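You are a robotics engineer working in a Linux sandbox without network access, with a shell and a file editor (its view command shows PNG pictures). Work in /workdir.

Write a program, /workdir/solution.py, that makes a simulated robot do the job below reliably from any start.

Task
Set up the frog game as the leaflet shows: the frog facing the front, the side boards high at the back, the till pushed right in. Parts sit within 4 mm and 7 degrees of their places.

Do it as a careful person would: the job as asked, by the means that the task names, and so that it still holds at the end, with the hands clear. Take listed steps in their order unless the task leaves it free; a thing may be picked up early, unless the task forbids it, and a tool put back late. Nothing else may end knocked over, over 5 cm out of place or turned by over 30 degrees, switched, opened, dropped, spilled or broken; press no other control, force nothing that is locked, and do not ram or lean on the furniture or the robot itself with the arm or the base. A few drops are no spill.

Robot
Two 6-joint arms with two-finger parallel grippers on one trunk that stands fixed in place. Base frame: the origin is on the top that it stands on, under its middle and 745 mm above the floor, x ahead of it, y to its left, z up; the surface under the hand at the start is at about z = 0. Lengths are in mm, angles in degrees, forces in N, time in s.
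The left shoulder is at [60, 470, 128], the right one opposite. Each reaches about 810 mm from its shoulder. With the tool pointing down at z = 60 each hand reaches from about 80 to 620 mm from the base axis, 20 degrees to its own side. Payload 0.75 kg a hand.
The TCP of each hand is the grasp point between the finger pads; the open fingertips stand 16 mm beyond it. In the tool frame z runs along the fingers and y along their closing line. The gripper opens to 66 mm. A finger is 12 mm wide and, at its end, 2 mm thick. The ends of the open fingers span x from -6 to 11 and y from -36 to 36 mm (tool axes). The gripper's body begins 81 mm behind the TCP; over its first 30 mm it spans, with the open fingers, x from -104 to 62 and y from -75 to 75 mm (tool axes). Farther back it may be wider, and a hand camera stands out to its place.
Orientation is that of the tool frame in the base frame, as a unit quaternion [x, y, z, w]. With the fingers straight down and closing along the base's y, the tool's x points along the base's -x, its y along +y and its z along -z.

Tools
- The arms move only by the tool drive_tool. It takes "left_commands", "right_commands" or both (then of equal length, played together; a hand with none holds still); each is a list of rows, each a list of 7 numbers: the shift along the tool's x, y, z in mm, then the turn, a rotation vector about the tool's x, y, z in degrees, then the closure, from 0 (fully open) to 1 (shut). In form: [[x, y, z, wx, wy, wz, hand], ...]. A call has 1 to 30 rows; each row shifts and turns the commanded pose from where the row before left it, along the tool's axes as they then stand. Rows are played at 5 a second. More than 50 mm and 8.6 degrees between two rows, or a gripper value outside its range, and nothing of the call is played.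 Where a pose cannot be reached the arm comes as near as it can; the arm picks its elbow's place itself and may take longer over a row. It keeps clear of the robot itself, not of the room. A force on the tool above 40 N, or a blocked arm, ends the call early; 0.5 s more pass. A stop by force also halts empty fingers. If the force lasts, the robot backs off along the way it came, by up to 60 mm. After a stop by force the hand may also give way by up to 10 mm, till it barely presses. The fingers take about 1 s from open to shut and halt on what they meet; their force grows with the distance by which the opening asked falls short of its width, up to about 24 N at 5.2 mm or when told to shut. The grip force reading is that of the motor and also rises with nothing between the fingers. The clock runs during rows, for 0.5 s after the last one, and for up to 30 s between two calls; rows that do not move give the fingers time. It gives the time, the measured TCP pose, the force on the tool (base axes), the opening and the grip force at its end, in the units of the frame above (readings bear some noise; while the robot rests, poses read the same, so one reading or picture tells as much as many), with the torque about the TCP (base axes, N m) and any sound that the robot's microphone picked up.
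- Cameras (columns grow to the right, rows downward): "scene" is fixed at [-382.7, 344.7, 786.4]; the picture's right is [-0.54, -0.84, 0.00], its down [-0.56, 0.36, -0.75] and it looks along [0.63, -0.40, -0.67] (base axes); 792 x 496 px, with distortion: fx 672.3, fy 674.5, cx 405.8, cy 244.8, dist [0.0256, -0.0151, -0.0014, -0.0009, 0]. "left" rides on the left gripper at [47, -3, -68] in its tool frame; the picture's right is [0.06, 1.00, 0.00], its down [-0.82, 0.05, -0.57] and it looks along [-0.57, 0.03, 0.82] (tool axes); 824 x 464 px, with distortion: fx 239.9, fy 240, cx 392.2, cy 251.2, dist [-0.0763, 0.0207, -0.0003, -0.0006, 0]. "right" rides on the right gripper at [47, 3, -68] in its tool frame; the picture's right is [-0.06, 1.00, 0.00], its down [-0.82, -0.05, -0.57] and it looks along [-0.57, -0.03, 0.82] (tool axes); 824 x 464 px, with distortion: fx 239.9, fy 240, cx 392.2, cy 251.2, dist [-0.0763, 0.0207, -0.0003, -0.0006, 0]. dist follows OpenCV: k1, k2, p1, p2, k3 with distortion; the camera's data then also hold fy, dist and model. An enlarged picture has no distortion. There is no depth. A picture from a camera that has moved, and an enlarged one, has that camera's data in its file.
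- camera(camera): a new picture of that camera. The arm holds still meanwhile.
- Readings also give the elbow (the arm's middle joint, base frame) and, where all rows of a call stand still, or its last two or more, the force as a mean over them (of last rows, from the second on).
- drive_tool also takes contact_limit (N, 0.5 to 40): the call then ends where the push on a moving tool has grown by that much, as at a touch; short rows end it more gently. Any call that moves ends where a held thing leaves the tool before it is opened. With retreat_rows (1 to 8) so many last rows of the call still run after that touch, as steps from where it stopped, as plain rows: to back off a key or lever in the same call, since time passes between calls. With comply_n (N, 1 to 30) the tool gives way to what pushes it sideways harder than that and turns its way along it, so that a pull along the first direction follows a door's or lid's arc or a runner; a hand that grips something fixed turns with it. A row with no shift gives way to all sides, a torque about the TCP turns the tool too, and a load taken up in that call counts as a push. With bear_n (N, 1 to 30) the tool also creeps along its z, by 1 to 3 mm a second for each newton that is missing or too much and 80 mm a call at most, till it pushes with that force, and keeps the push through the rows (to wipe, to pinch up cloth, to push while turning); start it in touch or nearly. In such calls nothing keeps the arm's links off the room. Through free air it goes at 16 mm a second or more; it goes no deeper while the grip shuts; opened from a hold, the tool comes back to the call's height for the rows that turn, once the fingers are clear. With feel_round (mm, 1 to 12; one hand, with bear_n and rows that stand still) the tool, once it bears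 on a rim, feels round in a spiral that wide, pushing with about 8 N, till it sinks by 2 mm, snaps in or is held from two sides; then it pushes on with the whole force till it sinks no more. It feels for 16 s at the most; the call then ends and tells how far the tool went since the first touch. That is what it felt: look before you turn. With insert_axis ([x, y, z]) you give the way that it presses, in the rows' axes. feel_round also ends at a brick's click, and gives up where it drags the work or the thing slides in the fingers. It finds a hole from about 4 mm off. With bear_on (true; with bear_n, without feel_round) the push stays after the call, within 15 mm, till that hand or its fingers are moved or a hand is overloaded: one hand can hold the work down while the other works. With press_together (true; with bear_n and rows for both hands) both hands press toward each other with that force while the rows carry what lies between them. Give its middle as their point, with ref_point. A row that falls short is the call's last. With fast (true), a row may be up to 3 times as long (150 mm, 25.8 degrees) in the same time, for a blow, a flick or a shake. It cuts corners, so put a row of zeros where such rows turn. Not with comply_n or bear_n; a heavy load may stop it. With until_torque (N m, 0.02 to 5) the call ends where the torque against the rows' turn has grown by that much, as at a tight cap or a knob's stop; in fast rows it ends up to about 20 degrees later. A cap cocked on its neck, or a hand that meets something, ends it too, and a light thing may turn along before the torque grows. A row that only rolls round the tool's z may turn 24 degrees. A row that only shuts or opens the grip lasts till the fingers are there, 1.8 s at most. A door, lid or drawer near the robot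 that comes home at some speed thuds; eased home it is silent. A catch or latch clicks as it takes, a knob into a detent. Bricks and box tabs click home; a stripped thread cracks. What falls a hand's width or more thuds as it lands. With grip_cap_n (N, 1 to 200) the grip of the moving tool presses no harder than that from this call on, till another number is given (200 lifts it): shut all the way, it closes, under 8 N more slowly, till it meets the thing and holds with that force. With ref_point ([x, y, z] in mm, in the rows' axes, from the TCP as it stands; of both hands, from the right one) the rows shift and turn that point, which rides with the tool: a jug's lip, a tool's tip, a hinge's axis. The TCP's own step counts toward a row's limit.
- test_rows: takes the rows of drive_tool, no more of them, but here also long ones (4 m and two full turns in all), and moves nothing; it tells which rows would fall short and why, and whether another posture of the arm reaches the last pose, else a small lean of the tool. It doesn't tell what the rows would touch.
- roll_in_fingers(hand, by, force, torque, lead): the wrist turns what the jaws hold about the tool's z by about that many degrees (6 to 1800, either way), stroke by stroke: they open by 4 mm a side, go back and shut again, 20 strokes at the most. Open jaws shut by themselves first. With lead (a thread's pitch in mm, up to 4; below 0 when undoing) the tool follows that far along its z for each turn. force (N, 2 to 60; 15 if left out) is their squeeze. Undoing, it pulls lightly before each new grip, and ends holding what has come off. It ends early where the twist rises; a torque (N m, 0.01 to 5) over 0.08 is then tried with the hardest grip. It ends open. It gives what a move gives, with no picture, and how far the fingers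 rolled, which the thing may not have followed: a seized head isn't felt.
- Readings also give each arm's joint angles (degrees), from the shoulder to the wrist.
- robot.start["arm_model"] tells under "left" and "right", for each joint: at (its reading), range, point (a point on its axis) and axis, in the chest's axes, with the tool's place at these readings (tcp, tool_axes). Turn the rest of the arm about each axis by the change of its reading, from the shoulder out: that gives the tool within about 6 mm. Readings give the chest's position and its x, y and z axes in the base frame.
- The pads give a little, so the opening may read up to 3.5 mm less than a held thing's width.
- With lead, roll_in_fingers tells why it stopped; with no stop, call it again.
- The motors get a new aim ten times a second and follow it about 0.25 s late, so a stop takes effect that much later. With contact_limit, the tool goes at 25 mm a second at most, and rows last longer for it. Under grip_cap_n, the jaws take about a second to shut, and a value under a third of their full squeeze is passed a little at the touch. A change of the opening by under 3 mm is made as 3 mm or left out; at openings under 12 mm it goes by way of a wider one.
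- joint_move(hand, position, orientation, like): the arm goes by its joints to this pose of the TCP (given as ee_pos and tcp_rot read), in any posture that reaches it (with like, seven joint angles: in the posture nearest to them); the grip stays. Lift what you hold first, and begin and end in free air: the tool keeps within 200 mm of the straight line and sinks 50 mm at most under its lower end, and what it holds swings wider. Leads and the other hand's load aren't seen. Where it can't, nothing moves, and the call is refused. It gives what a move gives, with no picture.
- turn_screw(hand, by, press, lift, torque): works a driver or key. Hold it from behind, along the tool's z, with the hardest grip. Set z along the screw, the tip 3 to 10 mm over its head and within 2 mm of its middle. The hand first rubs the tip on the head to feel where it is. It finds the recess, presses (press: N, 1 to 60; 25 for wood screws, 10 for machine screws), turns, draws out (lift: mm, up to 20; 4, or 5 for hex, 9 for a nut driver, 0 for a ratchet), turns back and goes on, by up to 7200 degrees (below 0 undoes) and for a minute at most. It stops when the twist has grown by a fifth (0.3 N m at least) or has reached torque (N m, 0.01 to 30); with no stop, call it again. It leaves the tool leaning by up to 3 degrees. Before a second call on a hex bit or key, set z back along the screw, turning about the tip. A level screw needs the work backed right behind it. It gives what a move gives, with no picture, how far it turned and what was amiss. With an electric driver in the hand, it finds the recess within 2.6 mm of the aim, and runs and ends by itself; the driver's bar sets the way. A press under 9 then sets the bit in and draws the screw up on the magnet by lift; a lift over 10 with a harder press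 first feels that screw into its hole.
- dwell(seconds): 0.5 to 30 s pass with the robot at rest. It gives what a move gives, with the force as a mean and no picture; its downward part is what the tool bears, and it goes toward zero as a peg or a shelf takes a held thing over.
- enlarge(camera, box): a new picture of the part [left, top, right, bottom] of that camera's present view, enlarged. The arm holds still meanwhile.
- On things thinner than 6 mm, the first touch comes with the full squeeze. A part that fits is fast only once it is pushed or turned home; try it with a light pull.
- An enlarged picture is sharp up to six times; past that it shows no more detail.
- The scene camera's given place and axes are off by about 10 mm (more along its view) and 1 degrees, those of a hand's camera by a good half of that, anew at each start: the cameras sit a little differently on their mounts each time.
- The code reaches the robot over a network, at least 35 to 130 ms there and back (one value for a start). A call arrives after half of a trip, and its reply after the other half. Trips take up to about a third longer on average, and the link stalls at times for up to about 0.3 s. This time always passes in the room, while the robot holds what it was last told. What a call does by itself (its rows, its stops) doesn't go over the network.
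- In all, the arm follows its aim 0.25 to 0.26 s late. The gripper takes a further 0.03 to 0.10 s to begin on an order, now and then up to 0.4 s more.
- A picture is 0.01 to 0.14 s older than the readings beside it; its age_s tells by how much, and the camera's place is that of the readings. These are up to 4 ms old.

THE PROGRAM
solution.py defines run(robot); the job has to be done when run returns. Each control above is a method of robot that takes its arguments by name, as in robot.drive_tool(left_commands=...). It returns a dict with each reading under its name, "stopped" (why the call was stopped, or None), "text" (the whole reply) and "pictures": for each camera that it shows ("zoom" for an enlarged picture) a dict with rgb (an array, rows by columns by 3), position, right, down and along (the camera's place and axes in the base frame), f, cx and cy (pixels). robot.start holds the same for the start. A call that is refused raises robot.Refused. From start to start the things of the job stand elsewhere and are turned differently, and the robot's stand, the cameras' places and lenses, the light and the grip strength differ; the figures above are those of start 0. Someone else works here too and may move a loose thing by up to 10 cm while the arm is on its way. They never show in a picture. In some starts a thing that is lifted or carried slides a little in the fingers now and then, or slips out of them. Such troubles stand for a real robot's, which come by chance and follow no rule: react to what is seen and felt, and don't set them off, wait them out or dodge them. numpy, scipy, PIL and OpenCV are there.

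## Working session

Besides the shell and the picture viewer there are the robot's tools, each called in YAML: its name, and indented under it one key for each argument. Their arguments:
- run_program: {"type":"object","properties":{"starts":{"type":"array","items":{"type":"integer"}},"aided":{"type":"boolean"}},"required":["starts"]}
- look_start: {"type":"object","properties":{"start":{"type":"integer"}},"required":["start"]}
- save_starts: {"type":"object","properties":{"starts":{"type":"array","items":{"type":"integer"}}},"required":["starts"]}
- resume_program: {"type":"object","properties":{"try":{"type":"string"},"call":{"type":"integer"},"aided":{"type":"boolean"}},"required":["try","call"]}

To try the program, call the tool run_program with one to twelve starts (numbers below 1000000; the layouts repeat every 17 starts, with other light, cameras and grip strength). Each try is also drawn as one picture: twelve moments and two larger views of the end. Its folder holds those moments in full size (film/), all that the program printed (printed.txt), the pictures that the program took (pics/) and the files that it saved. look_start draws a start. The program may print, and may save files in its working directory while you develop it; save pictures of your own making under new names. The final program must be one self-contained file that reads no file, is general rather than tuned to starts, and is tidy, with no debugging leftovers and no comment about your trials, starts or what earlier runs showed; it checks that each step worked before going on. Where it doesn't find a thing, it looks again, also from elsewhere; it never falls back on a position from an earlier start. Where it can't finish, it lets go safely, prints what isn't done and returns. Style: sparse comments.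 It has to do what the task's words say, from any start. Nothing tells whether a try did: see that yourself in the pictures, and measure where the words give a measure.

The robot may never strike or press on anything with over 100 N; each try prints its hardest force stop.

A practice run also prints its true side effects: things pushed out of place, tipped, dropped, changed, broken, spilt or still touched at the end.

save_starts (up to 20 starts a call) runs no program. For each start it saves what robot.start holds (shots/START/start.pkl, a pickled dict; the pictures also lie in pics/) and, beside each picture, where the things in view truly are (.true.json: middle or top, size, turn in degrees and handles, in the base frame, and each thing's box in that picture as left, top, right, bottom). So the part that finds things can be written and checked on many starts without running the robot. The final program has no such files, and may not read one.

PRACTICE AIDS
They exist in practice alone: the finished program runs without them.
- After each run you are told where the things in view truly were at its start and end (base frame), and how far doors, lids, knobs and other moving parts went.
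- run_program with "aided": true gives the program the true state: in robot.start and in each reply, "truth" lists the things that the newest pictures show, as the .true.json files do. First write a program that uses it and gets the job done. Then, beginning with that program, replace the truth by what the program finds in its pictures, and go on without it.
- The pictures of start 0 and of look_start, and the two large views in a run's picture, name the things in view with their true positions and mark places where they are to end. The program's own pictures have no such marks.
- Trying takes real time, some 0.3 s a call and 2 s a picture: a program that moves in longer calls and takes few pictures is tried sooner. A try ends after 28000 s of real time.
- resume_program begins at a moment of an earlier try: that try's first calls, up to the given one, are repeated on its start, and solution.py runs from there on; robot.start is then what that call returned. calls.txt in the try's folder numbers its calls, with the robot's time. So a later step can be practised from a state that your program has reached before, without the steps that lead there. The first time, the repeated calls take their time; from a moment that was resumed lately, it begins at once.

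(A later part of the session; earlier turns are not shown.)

run_program:
  starts: [306,324,342,360,378,396,414,432]
  aided: true

```text
start 306: the program ran to its end; ended at 980 s after 543 calls; force stops 3, the hardest at 54 N; side effects: none; picture: runs/022_start306/film.png
truly, at the start (base frame, mm): frog game cabinet middle [198.0, -11.0, 48.0], turned -83.0 degrees; arched back board middle [277.0, 202.0, 66.0], turned 3.0 degrees; sloping side board middle [273.0, 286.0, 46.0], turned 3.0 degrees; little bridge middle [305.0, -323.0, 19.0], turned -124.0 degrees; sloping side board middle [275.0, 244.0, 46.0], turned 3.0 degrees; little bridge middle [325.0, -454.0, 19.0], turned -64.0 degrees; brass frog middle [340.0, -219.0, 29.0], turned -60.0 degrees; paddle wheel middle [270.0, -449.0, 15.0], turned -2.0 degrees; token till middle [80.0, -266.0, 21.0], turned -128.0 degrees; board rest middle [275.0, 244.0, 12.0], turned -87.0 degrees; game leaflet middle [518.0, -433.0, 133.0], turned -86.0 degrees; brass polish tin middle [565.0, 470.0, 55.0], turned -80.0 degrees
truly, at the end (base frame, mm): frog game cabinet middle [234.0, -29.0, 48.0], turned -67.0 degrees; arched back board middle [326.0, 10.0, 120.0], turned 113.0 degrees; sloping side board middle [184.0, 92.0, 100.0], turned 23.0 degrees; little bridge middle [146.0, 26.0, 81.0], turned -67.0 degrees; sloping side board middle [285.0, -149.0, 100.0], turned 23.0 degrees; little bridge middle [212.0, -130.0, 81.0], turned 113.0 degrees; brass frog middle [265.0, -16.0, 91.0], turned -67.0 degrees; paddle wheel middle [179.0, -53.0, 86.0], turned 23.0 degrees; token till middle [80.0, -265.0, 21.0], turned -128.0 degrees; board rest middle [274.0, 246.0, 12.0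], turned -87.0 degrees; game leaflet middle [518.0, -433.0, 133.0], turned -86.0 degrees; brass polish tin middle [565.0, 470.0, 55.0], turned -80.0 degrees
till the right arm was stopped: stopped in row 7 (right hand): the force on the tool passed its limit at 
till the right arm was stopped: stopped in row 7 (right hand): the force on the tool passed its limit at 
till the right arm was stopped: stopped in row 7 (right hand): the force on the tool passed its limit at 
1229 s real

start 324: the program ran to its end; ended at 931 s after 536 calls; force stops 0; side effects: none; picture: runs/022_start324/film.png
truly, at the start (base frame, mm): frog game cabinet middle [233.0, 6.0, 48.0], turned -76.0 degrees; arched back board middle [345.0, 224.0, 66.0], turned -14.0 degrees; sloping side board middle [365.0, 306.0, 46.0], turned -14.0 degrees; little bridge middle [271.0, -423.0, 19.0], turned -75.0 degrees; sloping side board middle [355.0, 265.0, 46.0], turned -14.0 degrees; little bridge middle [394.0, -361.0, 19.0], turned -111.0 degrees; brass frog middle [334.0, -228.0, 29.0], turned -73.0 degrees; paddle wheel middle [330.0, -331.0, 15.0], turned -22.0 degrees; token till middle [192.0, -299.0, 21.0], turned -82.0 degrees; board rest middle [355.0, 265.0, 12.0], turned -104.0 degrees; game leaflet middle [547.0, -436.0, 133.0], turned -89.0 degrees; brass polish tin middle [565.0, 470.0, 55.0], turned -80.0 degrees
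truly, at the end (base frame, mm): frog game cabinet middle [259.0, -4.0, 48.0], turned -65.0 degrees; arched back board middle [350.0, 38.0, 120.0], turned 115.0 degrees; sloping side board middle [205.0, 114.0, 100.0], turned 25.0 degrees; little bridge middle [169.0, 47.0, 81.0], turned 115.0 degrees; sloping side board middle [315.0, -123.0, 100.0], turned 25.0 degrees; little bridge middle [241.0, -106.0, 81.0], turned -65.0 degrees; brass frog middle [289.0, 9.0, 91.0], turned -65.0 degrees; paddle wheel middle [206.0, -31.0, 86.0], turned 25.0 degrees; token till middle [185.0, -40.0, 31.0], turned -65.0 degrees; board rest middle [355.0, 266.0, 12.0], turned -104.0 degrees; game leaflet middle [547.0, -436.0, 133.0], turned -89.0 degrees; brass polish tin middle [565.0, 470.0, 55.0], turned -80.0 degrees
1207 s real

start 342: the program ran to its end; ended at 1126 s after 647 calls; force stops 0; side effects: none; picture: runs/022_start342/film.png
truly, at the start (base frame, mm): frog game cabinet middle [229.0, -12.0, 48.0], turned -71.0 degrees; arched back board middle [342.0, 241.0, 66.0], turned -20.0 degrees; sloping side board middle [370.0, 320.0, 46.0], turned -20.0 degrees; little bridge middle [290.0, -332.0, 19.0], turned -82.0 degrees; sloping side board middle [356.0, 280.0, 46.0], turned -20.0 degrees; little bridge middle [328.0, -440.0, 19.0], turned -87.0 degrees; brass frog middle [363.0, -259.0, 29.0], turned -55.0 degrees; paddle wheel middle [208.0, -468.0, 15.0], turned -14.0 degrees; token till middle [157.0, -292.0, 21.0], turned -77.0 degrees; board rest middle [356.0, 280.0, 12.0], turned -110.0 degrees; game leaflet middle [544.0, -418.0, 133.0], turned -91.0 degrees
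truly, at the end (base frame, mm): frog game cabinet middle [244.0, -18.0, 48.0], turned -65.0 degrees; arched back board middle [334.0, 26.0, 120.0], turned -65.0 degrees; sloping side board middle [189.0, 101.0, 100.0], turned 25.0 degrees; little bridge middle [226.0, -120.0, 81.0], turned -65.0 degrees; sloping side board middle [300.0, -136.0, 100.0], turned 25.0 degrees; little bridge middle [154.0, 33.0, 81.0], turned -65.0 degrees; brass frog middle [274.0, -4.0, 91.0], turned -64.0 degrees; paddle wheel middle [191.0, -45.0, 86.0], turned 25.0 degrees; token till middle [170.0, -53.0, 31.0], turned -65.0 degrees; board rest middle [356.0, 280.0, 12.0], turned -110.0 degrees; game leaflet middle [544.0, -418.0, 133.0], turned -91.0 degrees; brass polish tin middle [565.0, 470.0, 55.0], turned -80.0 degrees
left side board the left side board does not sit in its place
left side board the left side board was not found
left side board the left side board was not found
1368 s real

start 360: the program ran to its end; ended at 1206 s after 652 calls; force stops 0; side effects: none; picture: runs/022_start360/film.png
truly, at the start (base frame, mm): frog game cabinet middle [214.0, -15.0, 48.0], turned -100.0 degrees; arched back board middle [155.0, 226.0, 66.0], turned -18.0 degrees; sloping side board middle [181.0, 306.0, 46.0], turned -18.0 degrees; little bridge middle [241.0, -326.0, 19.0], turned -74.0 degrees; sloping side board middle [168.0, 266.0, 46.0], turned -18.0 degrees; little bridge middle [307.0, -379.0, 19.0], turned -118.0 degrees; brass frog middle [323.0, -254.0, 29.0], turned -79.0 degrees; paddle wheel middle [177.0, -261.0, 15.0], turned -12.0 degrees; token till middle [46.0, -265.0, 21.0], turned -118.0 degrees; board rest middle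 [168.0, 266.0, 12.0], turned -108.0 degrees; game leaflet middle [483.0, -415.0, 133.0], turned -91.0 degrees
truly, at the end (base frame, mm): frog game cabinet middle [263.0, -48.0, 48.0], turned -75.0 degrees; arched back board middle [360.0, -24.0, 120.0], turned 105.0 degrees; sloping side board middle [181.0, 306.0, 46.0], turned -18.0 degrees; little bridge middle [226.0, -145.0, 81.0], turned -75.0 degrees; sloping side board middle [295.0, -175.0, 100.0], turned 15.0 degrees; little bridge middle [184.0, 19.0, 81.0], turned -75.0 degrees; brass frog middle [295.0, -40.0, 91.0], turned -76.0 degrees; paddle wheel middle [206.0, -63.0, 86.0], turned 14.0 degrees; token till middle [46.0, -265.0, 21.0], turned -118.0 degrees; board rest middle [168.0, 266.0, 12.0], turned -108.0 degrees; game leaflet middle [483.0, -415.0, 133.0], turned -91.0 degrees; brass polish tin middle [515.0, 520.0, 55.0], turned -80.0 degrees
right side board the right side board does not sit in its place
right side board the left arm has no grasp for the right side board
right side board the left arm has no grasp for the right side board
left side board the left arm has no grasp for the left side board
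left side board the left arm has no grasp for the left side board
left side board the left arm has no grasp for the left side board
till the till is not where it was
till the till was not found
till the till is not where it was
1352 s real

start 378: the program ran to its end; ended at 974 s after 563 calls; force stops 0; side effects: none; picture: runs/022_start378/film.png
truly, at the start (base frame, mm): frog game cabinet middle [199.0, -40.0, 48.0], turned -91.0 degrees; arched back board middle [400.0, 191.0, 66.0], turned 27.0 degrees; sloping side board middle [362.0, 266.0, 46.0], turned 27.0 degrees; little bridge middle [270.0, -295.0, 19.0], turned -68.0 degrees; sloping side board middle [381.0, 228.0, 46.0], turned 27.0 degrees; little bridge middle [344.0, -381.0, 19.0], turned -110.0 degrees; brass frog middle [375.0, -282.0, 29.0], turned -61.0 degrees; paddle wheel middle [253.0, -446.0, 15.0], turned -14.0 degrees; token till middle [157.0, -308.0, 21.0], turned -106.0 degrees; board rest middle [381.0, 228.0, 12.0], turned -63.0 degrees; game leaflet middle [537.0, -457.0, 133.0], turned -91.0 degrees
truly, at the end (base frame, mm): frog game cabinet middle [232.0, -64.0, 48.0], turned -75.0 degrees; arched back board middle [329.0, -38.0, 120.0], turned 105.0 degrees; sloping side board middle [200.0, 63.0, 100.0], turned 15.0 degrees; little bridge middle [196.0, -161.0, 81.0], turned 105.0 degrees; sloping side board middle [266.0, -190.0, 100.0], turned 15.0 degrees; little bridge middle [153.0, 3.0, 81.0], turned -75.0 degrees; brass frog middle [264.0, -56.0, 91.0], turned -75.0 degrees; paddle wheel middle [175.0, -80.0, 86.0], turned 15.0 degrees; token till middle [153.0, -85.0, 31.0], turned -75.0 degrees; board rest middle [381.0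, 229.0, 12.0], turned -63.0 degrees; game leaflet middle [537.0, -457.0, 133.0], turned -91.0 degrees; brass polish tin middle [565.0, 470.0, 55.0], turned -80.0 degrees
1303 s real

start 396: the program ran to its end; ended at 961 s after 529 calls; force stops 0; side effects: none; picture: runs/022_start396/film.png
truly, at the start (base frame, mm): frog game cabinet middle [198.0, -22.0, 48.0], turned -79.0 degrees; arched back board middle [187.0, 233.0, 66.0], turned -31.0 degrees; sloping side board middle [230.0, 305.0, 46.0], turned -31.0 degrees; little bridge middle [291.0, -375.0, 19.0], turned -97.0 degrees; sloping side board middle [209.0, 269.0, 46.0], turned -31.0 degrees; little bridge middle [380.0, -441.0, 19.0], turned -64.0 degrees; brass frog middle [357.0, -271.0, 29.0], turned -112.0 degrees; paddle wheel middle [237.0, -412.0, 15.0], turned 23.0 degrees; token till middle [109.0, -315.0, 21.0], turned -116.0 degrees; game leaflet middle [541.0, -387.0, 133.0], turned -91.0 degrees; board rest middle [209.0, 269.0, 12.0], turned -121.0 degrees
truly, at the end (base frame, mm): frog game cabinet middle [227.0, -31.0, 48.0], turned -66.0 degrees; arched back board middle [319.0, 9.0, 120.0], turned -66.0 degrees; sloping side board middle [176.0, 89.0, 100.0], turned 24.0 degrees; little bridge middle [139.0, 22.0, 81.0], turned -67.0 degrees; sloping side board middle [279.0, -151.0, 100.0], turned 24.0 degrees; little bridge middle [206.0, -132.0, 81.0], turned 114.0 degrees; brass frog middle [257.0, -18.0, 91.0], turned -65.0 degrees; paddle wheel middle [172.0, -55.0, 86.0], turned 24.0 degrees; token till middle [109.0, -315.0, 21.0], turned -116.0 degrees; board rest middle [211.0, 274.0, 12.0], turned -120.0 degrees; game leaflet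 middle [541.0, -387.0, 133.0], turned -91.0 degrees; brass polish tin middle [565.0, 470.0, 55.0], turned -80.0 degrees
left side board the left arm was stopped: stopped in row 7 (left hand): the held thing left the tool; the commanded 
till the till is not where it was
till the till is not where it was
till the till is not where it was
1132 s real

start 414: the program ran to its end; ended at 1062 s after 569 calls; force stops 0; side effects: none; picture: runs/022_start414/film.png
truly, at the start (base frame, mm): frog game cabinet middle [225.0, 16.0, 48.0], turned -82.0 degrees; arched back board middle [306.0, 236.0, 66.0], turned -10.0 degrees; sloping side board middle [320.0, 319.0, 46.0], turned -10.0 degrees; little bridge middle [235.0, -341.0, 19.0], turned -90.0 degrees; sloping side board middle [313.0, 278.0, 46.0], turned -10.0 degrees; little bridge middle [301.0, -348.0, 19.0], turned -63.0 degrees; brass frog middle [319.0, -244.0, 29.0], turned -99.0 degrees; paddle wheel middle [158.0, -340.0, 15.0], turned -15.0 degrees; token till middle [103.0, -226.0, 21.0], turned -83.0 degrees; board rest middle [313.0, 278.0, 12.0], turned -100.0 degrees; game leaflet middle [475.0, -392.0, 133.0], turned -90.0 degrees
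truly, at the end (base frame, mm): frog game cabinet middle [260.0, -1.0, 48.0], turned -66.0 degrees; arched back board middle [351.0, 40.0, 120.0], turned 114.0 degrees; sloping side board middle [207.0, 119.0, 100.0], turned 24.0 degrees; little bridge middle [240.0, -103.0, 81.0], turned -66.0 degrees; sloping side board middle [313.0, -121.0, 100.0], turned 24.0 degrees; little bridge middle [247.0, -204.0, 19.0], turned -81.0 degrees; brass frog middle [290.0, 12.0, 91.0], turned -66.0 degrees; paddle wheel middle [158.0, -340.0, 15.0], turned -15.0 degrees; token till middle [185.0, -35.0, 31.0], turned -66.0 degrees; board rest middle [313.0, 278.0, 12.0], turned -100.0 degrees; game leaflet middle [475.0, -392.0, 133.0], turned -90.0 degrees; brass polish tin middle [515.0, 520.0, 55.0], turned -80.0 degrees
paddle wheel the right arm was stopped: out of reach
paddle wheel the right arm was stopped: out of reach
paddle wheel the right arm was stopped: out of reach
left bridge the right arm does not reach
left bridge the right arm does not reach
left bridge the right arm does not reach
1198 s real

start 432: the program ran to its end; ended at 1369 s after 688 calls; force stops 0; side effects: none; picture: runs/022_start432/film.png
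truly, at the start (base frame, mm): frog game cabinet middle [241.0, -5.0, 48.0], turned -83.0 degrees; arched back board middle [223.0, 218.0, 66.0], turned 3.0 degrees; sloping side board middle [219.0, 301.0, 46.0], turned 3.0 degrees; little bridge middle [324.0, -339.0, 19.0], turned -102.0 degrees; sloping side board middle [221.0, 259.0, 46.0], turned 3.0 degrees; little bridge middle [310.0, -451.0, 19.0], turned -77.0 degrees; brass frog middle [380.0, -208.0, 29.0], turned -77.0 degrees; paddle wheel middle [235.0, -433.0, 15.0], turned -38.0 degrees; token till middle [121.0, -280.0, 21.0], turned -105.0 degrees; board rest middle [221.0, 259.0, 12.0], turned -87.0 degrees; brass polish tin middle [565.0, 470.0, 55.0], turned -80.0 degrees
truly, at the end (base frame, mm): frog game cabinet middle [265.0, -19.0, 48.0], turned -72.0 degrees; arched back board middle [360.0, 14.0, 120.0], turned 109.0 degrees; sloping side board middle [219.0, 302.0, 46.0], turned 3.0 degrees; little bridge middle [182.0, 42.0, 81.0], turned -72.0 degrees; sloping side board middle [221.0, 260.0, 46.0], turned 3.0 degrees; little bridge middle [236.0, -119.0, 81.0], turned 108.0 degrees; brass frog middle [296.0, -9.0, 91.0], turned -71.0 degrees; paddle wheel middle [209.0, -40.0, 86.0], turned 18.0 degrees; token till middle [188.0, -46.0, 31.0], turned -72.0 degrees; board rest middle [221.0, 260.0, 12.0], turned -87.0 degrees; game leaflet middle [539.0, -448.0, 133.0], turned -88.0 degrees; brass polish tin middle [565.0, 470.0, 55.0], turned -80.0 degrees
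back board the back board does not sit in its place
back board the back board was not found
back board the back board was not found
right side board the right side board was not found
right side board the right side board was not found
right side board the right side board was not found
left side board the left side board was not found
left side board the left side board was not found
left side board the left side board was not found
1413 s real
```

```bash
cd /workdir; ls; wc -l src/*.py; ls runs | tail -5; ls runs/022
```

```text
build.sh
dev
pics
runs
shots
solution.py
src
start0
tools
   83 src/a_base.py
   99 src/b_solid.py
  137 src/c_models.py
  289 src/d_vision.py
  226 src/e_arm.py
   89 src/f_calibrate.py
   67 src/g_parts.py
  251 src/h_table.py
  312 src/i_game.py
 1553 total
022_start360
022_start378
022_start396
022_start414
022_start432ls: cannot access 'runs/022': No such file or directory
```

```bash
cd /workdir; cat src/a_base.py src/b_solid.py src/c_models.py
```

```text
"""Sets up the frog game: frog, paddle wheel, bridges, back board, side boards, till.

Every part has a small solid model. Its edges are fitted to the hand cameras' pictures, both to
find the part and to steer it, in the fingers, onto its place on the cabinet.
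"""
from itertools import product

import cv2
import numpy as np
from scipy.sparse.csgraph import dijkstra
from scipy.spatial import ConvexHull
from scipy.spatial.transform import Rotation


# ---------------------------------------------------------------- poses (4 x 4, mm and degrees)

def pose(p=(0, 0, 0), R=None):
    T = np.eye(4)
    T[:3, 3] = p
    if R is not None:
        T[:3, :3] = R
    return T


def shift(x=0.0, y=0.0, z=0.0):
    return pose((x, y, z))


def turn(x=0.0, y=0.0, z=0.0):
    return pose(R=Rotation.from_rotvec([x, y, z], degrees=True).as_matrix())


def to_pose(v):
    return shift(*v[:3]) @ turn(*v[3:])


def to_vec(T):
    return np.r_[T[:3, 3], Rotation.from_matrix(T[:3, :3]).as_rotvec(degrees=True)]


def inv(T):
    return pose(-T[:3, :3].T @ T[:3, 3], T[:3, :3].T)


def apply(T, P):
    return np.asarray(P, float) @ T[:3, :3].T + T[:3, 3]


def norm(v):
    return np.linalg.norm(v, axis=-1)


def unit(v):
    return v / np.maximum(norm(v), 1e-9)[..., None]


def wrap(angle):
    return (angle + 180) % 360 - 180


def yaw_of(T):
    return np.degrees(np.arctan2(T[1, 0] - T[0, 1], T[0, 0] + T[1, 1]))


def tilt_of(T):
    return np.degrees(np.arccos(np.clip(T[2, 2], -1, 1)))


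def flat(x, y, yaw, z=0.0):
    c, s = np.cos(np.radians(yaw)), np.sin(np.radians(yaw))
    return np.array([[c, -s, 0, x], [s, c, 0, y], [0, 0, 1, z], [0, 0, 0, 1]])


def from_axes(origin, axes):
    u, _, vt = np.linalg.svd(np.transpose(axes))
    return pose(origin, u @ vt)


def down(x, y, z, yaw=0.0, lean=0.0):
    """A tool pose with the fingers down; they point towards the camera's side by lean."""
    return flat(x, y, yaw, z) @ turn(y=180 + lean)


# ---------------------------------------------------------------- solid models

class Solid:
    """A convex piece of one colour, with points along its edges. Unseen pieces only hide others."""

    def __init__(self, points, colour, seen=True, creases=False, step=1.0):
        points = np.asarray(points, float)
        hull = ConvexHull(points)
        eq = hull.equations
        self.points, self.colour = points[hull.vertices], colour
        self.planes = eq[np.unique(np.round(eq, 4) + 0.0, axis=0, return_index=True)[1]]
        rows = []
        for i, (corners, others) in enumerate(zip(hull.simplices, hull.neighbors) if seen else ()):
            for k, j in enumerate(others):
                bend = eq[i, :3] @ eq[j, :3]
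                if j < i or bend > 0.9999:
                    continue
                a, b = points[np.delete(corners, k)]
                n = max(1, int(norm(b - a) / step))
                along = a + (b - a) * ((np.arange(n) + 0.5) / n)[:, None]
                rest = np.r_[unit(b - a), eq[i, :3], eq[j, :3], creases and bend < 0.6]
                rows.append(np.c_[along, np.tile(rest, (n, 1))])
        self.edges = np.vstack(rows) if rows else np.zeros((0, 13))


class Model:
    """Solids, and the rims of upright round holes in them: (x, y, radius, top, colour)."""

    def __init__(self, solids, holes=()):
        self.solids = solids
        self.planes = np.vstack([s.planes for s in solids])
        self.starts = np.cumsum([0] + [len(s.planes) for s in solids[:-1]])
        self.points = np.vstack([s.points for s in solids])
        edges = [s.edges for s in solids]
        colours = [np.full(len(s.edges), s.colour) for s in solids]
        for x, y, r, top, colour in holes:
            a = np.linspace(0, 2 * np.pi, max(24, int(6 * r)), endpoint=False)
            c, s, o = np.cos(a), np.sin(a), np.zeros(len(a))
            edges.append(np.c_[x + r * c, y + r * s, o + top, -s, c, o, o, o, o + 1, -c, -s, o, o])
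            colours.append(np.full(len(a), colour))
        self.edges, self.colours = np.vstack(edges), np.concatenate(colours)
        self.rims = np.arange(len(self.edges)) >= sum(len(s.edges) for s in solids)
        self.solid_colours = np.array([s.colour for s in solids])
        self.skin = thinned(np.vstack([self.points, self.edges[:, :3]]), 10)
        self.bounds = np.array([self.points.min(0), self.points.max(0)])

    def distance(self, P, most=30.0):
        """About how far the nearest of the points lies outside the model."""
        P = P[((P > self.bounds[0] - most) & (P < self.bounds[1] + most)).all(1)]
        gaps = (P @ self.planes[:, :3].T + self.planes[:, 3]).astype(np.float32)
        return np.maximum.reduceat(gaps, self.starts, axis=1).min(initial=most)

    def cast(self, origin, rays):
        """How far along each ray the model begins (inf: missed), and the colour there."""
        slope = (rays @ self.planes[:, :3].T).astype(np.float32)
        gap = (self.planes[:, :3] @ origin + self.planes[:, 3]).astype(np.float32)
        slope[slope == 0] = 1e-9
        t = -gap / slope
        enter = np.maximum.reduceat(np.where(slope < 0, t, -np.inf), self.starts, axis=1)
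        leave = np.minimum.reduceat(np.where(slope > 0, t, np.inf), self.starts, axis=1)
        enter[(enter >= leave) | (enter <= 0)] = np.inf
        return enter.min(1), self.solid_colours[enter.argmin(1)]


def thinned(P, cell):
    return P[np.unique(np.round(P / cell), axis=0, return_index=True)[1]]


def filled(corners, step=15):
    """A grid of points between the eight corners of a box or wedge."""
    c = corners.reshape(2, 2, 2, 3)
    for axis in range(3):
        a, b = c.take(0, axis), c.take(1, axis)
        c = np.linspace(a, b, int(norm(b - a).max() / step) + 2, axis=axis)
    return c.reshape(-1, 3)


def box(xs, ys, zs):
    return np.array([(x, y, z) for x in xs for y in ys for z in zs], float)


def slab(outline, axis, span):
    """A flat outline drawn out along an axis."""
    return np.vstack([np.insert(np.array(outline, float), axis, s, axis=1) for s in span])


def lathe(centre, axis, profile, n=12):
    """Rings (place along the axis, radius) round an axis through centre."""
    a = (np.arange(n) + 0.5) * 2 * np.pi / n
    ring = np.c_[np.cos(a), np.sin(a)]
    return np.vstack([slab(np.array(centre) + r * ring, axis, [s]) for s, r in profile])


def egg(centre, radii, lean=0.0):
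    lat = np.radians(np.linspace(-78, 78, 7))
    ball = lathe((0, 0), 2, zip(np.sin(lat), np.cos(lat)), 14)
    return apply(shift(*centre) @ turn(x=lean), ball * radii)


# ---------------------------------------------------------------- the game's parts
# The cabinet's frame: origin on the table under its middle, x to its right, y to its back.

GREEN, BRASS, STEEL, RED, CREAM, WOOD, BROWN, BLACK = range(8)
TABLE_TINT, TABLE_LIGHT = (0.10, -0.10), 4.75
TOP = 62.0


def ramp(x, lo, hi):
    return np.clip((x - lo) / (hi - lo), 0, 1)


def tints(rgb):
    """Red and blue against green, and lightness, as logarithms."""
    R, G, B = np.moveaxis(np.log(rgb + 8), -1, 0)
    return R - G, B - G, G


def likeness(rgb, colour):
    """How well white-balanced pixels suit a colour, or one colour for each row, from 0 to 1."""
    if np.ndim(colour):
        out = np.zeros(rgb.shape[:-1], np.float32)
        for c in np.unique(colour):
            out[colour == c] = likeness(rgb[colour == c], c)
        return out
    r, b, light = tints(rgb)
    if colour == GREEN:
        return ramp(r, 0.0, -0.12) * ramp(b, -0.6, -0.45)
    if colour == BRASS:
        return ramp(b, -0.35, -0.55) * ramp(r, 0.6, 0.45)
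    if colour == STEEL:
        return ramp(r - b, 0.16, 0.08) * ramp(r, -0.2, -0.12) * ramp(light, 3.6, 4.0)
    if colour == RED:
        return ramp(r, 0.22, 0.4) * ramp(b, -0.38, -0.24)
    if colour == CREAM:
        return ramp(r + b, -0.02, -0.07) * ramp(b, -0.42, -0.3) * ramp(r, -0.12, -0.04)
    if colour == WOOD:
        return ramp(b, -0.16, -0.26) * ramp(b, -0.7, -0.55) * ramp(r, 0.5, 0.38) * ramp(r, 0.02, 0.1)
    if colour == BROWN:
        return ramp(r, 0.15, 0.3)
    return ramp(light, 4.5, 4.2) * ramp(np.abs(r), 0.25, 0.12)


def channel(x, y, yaw):
    """A brass post with a slot; (x, y) is the slot's closed end, which lies towards yaw."""
    cheeks = [slab([(3.5 * s, 0), (7.5 * s, 0), (7.5 * s, 32), (5 * s, 32), (3.5 * s, 29)], 0, (0, -8))
              for s in (-1, 1)]
    return [Solid(apply(flat(x, y, yaw, TOP), p), BRASS) for p in cheeks + [box((0, 2.5), (-7.5, 7.5), (0, 32))]]


def cabinet_model():
    solids = [Solid(box((-140, 140), (-110, 110), (TOP - 8, TOP)), GREEN),
              Solid(box((-140, 140), (-110, 110), (0, 7)), BROWN, creases=True)]
    for s in (-1, 1):
        solids += [Solid(lathe((s * x, y), 2, [(TOP, 3), (TOP + 9.5, 3), (TOP + 11.2, 1.5)]), BRASS)
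                   for x, y in ((20, 35), (56, -60), (114, -60))]
        solids += channel(119.2 * s, 100.2, 90 - 90 * s) + channel(131.1, 87.2 * s, 90 * s)
        solids += channel(-131.1, 87.2 * s, 90 * s)
        fork = (19.2 * s, 22.8 * s)
        solids.append(Solid(box(fork, (-68.9, -51.1), (TOP, TOP + 21)), BRASS))
        solids += [Solid(slab(np.array([(3.6, 21), (8.9, 21), (8.9, 34), (5.1, 34), (3.6, 31)]) * (t, 1)
                              + (-60, TOP), 0, fork), BRASS) for t in (-1, 1)]
        solids += [Solid(box((a * s, b * s), (-110, 110), (7, TOP - 8)), BROWN, creases=True)
                   for a, b in ((51.7, 58.5), (129, 140))]
    holes = ((-85, 45), (85, 45), (-85, -60), (0, -60), (85, -60))
    return Model(solids, [(x, y, 16.85, TOP, GREEN) for x, y in holes])


def frog_model():
    solids = [Solid(box((-27, 27), (-28, 28), (0, 12)), BRASS, creases=True),
              Solid(egg((0, 4, 26), (16, 22, 15)), BRASS),
              Solid(egg((0, -14.3, 46.7), (16.4, 16.6, 5.9), -31), BRASS),
              Solid(egg((0, -17, 33), (16, 15, 3), 10), BRASS),
              Solid(egg((0, -16, 39.5), (13.6, 10.7, 5.2)), BROWN, seen=False)]
    for s in (-1, 1):
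        solids += [Solid(egg((16.6 * s, 16.5, 19), (6.3, 10.5, 7.5)), BRASS),
                   Solid(egg((8.9 * s, -11, 52.2), (4.2, 4.2, 4.2)), BRASS)]
    return Model(solids, [(20 * s, 0, 3.7, 12, BRASS) for s in (-1, 1)])


def wheel_model():
    paddles = [Solid(apply(turn(x=a), box((-17, 17), (-19, 19), (-1.5, 1.5))), BRASS) for a in (45, 135)]
    return Model(paddles + [Solid(lathe((0, 0), 0, [(-29, 3), (29, 3)]), STEEL)])


def bridge_model():
    a = np.linspace(0, np.pi, 11)
    outer, inner = (np.vstack([(r, 0), np.c_[r * np.cos(a), 16 + r * np.sin(a)], (-r, 0)]) for r in (22.5, 19.5))
    solids = [Solid(slab(np.vstack([outer[k:k + 2], inner[k:k + 2]]), 1, (-9, 9)), STEEL) for k in range(12)]
    solids += [Solid(lathe((x, 0), 2, [(0, 8), (8, 8)], 20), STEEL, creases=True) for x in (-29, 29)]
    return Model(solids, [(x, 0, 3.6, 8, STEEL) for x in (-29, 29)])


def till_model():
    walls = (((-48, -44), (0, 84)), ((44, 48), (0, 84)), ((-48, 48), (0, 4)), ((-48, 48), (80, 84)))
    return Model([Solid(box(xs, ys, (0, 37)), WOOD) for xs, ys in walls] + [
        Solid(box((-48, 48), (0, 84), (0, 4)), WOOD),
        Solid(box((-58, 58), (-8, 0), (2, 42)), RED),
        Solid(lathe((0, 21.5), 1, [(-8, 4.5), (-18, 4.5)]), BRASS),
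        Solid(lathe((0, 21.5), 1, [(-18, 9), (-28, 9)], 16), BRASS)])


def obstacle(*pieces):
    return Model([Solid(p, BLACK, seen=False) for p in pieces])


def board_model(outline, colour):
    return Model([Solid(slab(outline, 1, (-3, 3)), colour)])


TIP, ROOT = box((-2.1, 8.3), (-0.1, 0.3), (16,)), box((-23.9, 20.4), (6, 26.8), (-45,))
KNUCKLE = box((-26, 22), (6, 38), (-45, -90))
FINGER = np.vstack([filled(np.stack([TIP, ROOT], 1), 8), filled(KNUCKLE)])
BLOCKS = (box((-22, 22), (-75, 75), (-81, -105)), box((34, 64), (-20, 20), (-58, -100)),
          box((-104, 35), (-25, 25), (-98, -145)), box((-35, 35), (-35, 35), (-145, -220)))
TUBE = box((-35, 35), (-35, 35), (-235, 130))
HAND, SLEEVE = np.vstack([filled(b, 14) for b in BLOCKS]), filled(TUBE, 36)


def finger_model(width):
    """The two fingers in the tool's frame. Only their ends are fitted."""
    between = lambda s: TIP + s * (ROOT - TIP)
    pieces = ((TIP, between(0.62)), (between(0.6), ROOT), (between(0.62), KNUCKLE))
    return Model([Solid((np.vstack(p) + (0, width / 2, 0)) * (1, s, 1), BLACK, seen=k == 0)
                  for s in (-1, 1) for k, p in enumerate(pieces)])


CABINET, FROG, WHEEL, BRIDGE, TILL = cabinet_model(), frog_model(), wheel_model(), bridge_model(), till_model()
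BACK = board_model([(s * x, z) for s in (-1, 1) for x, z in ((118, 0), (118, 75), (90, 97), (45, 111), (0, 115))], CREAM)
SIDE = board_model([(-86, 0), (86, 0), (86, 75), (60, 75), (-86, 42)], RED)
BODY, FOREARM = obstacle(*BLOCKS), obstacle(TUBE)
TABLE = obstacle(box((-900, 900), (-900, 900), (-200, 0)))
RACK = obstacle(box((-75, 75), (-60, 60), (0, 24)))
LEAFLET = obstacle(slab([(0, 0), (193, 0), (112, 265)], 1, (-414, 6)))
MAST = obstacle(lathe((0, 0), 2, [(0, 48), (46, 48)]), lathe((0, 0), 2, [(46, 32), (600, 32)]))
ARM_FOOT = obstacle(lathe((0, 0), 2, [(0, 107), (22, 107)]), lathe((0, 0), 2, [(0, 82), (135, 82), (190, 50)]))
```

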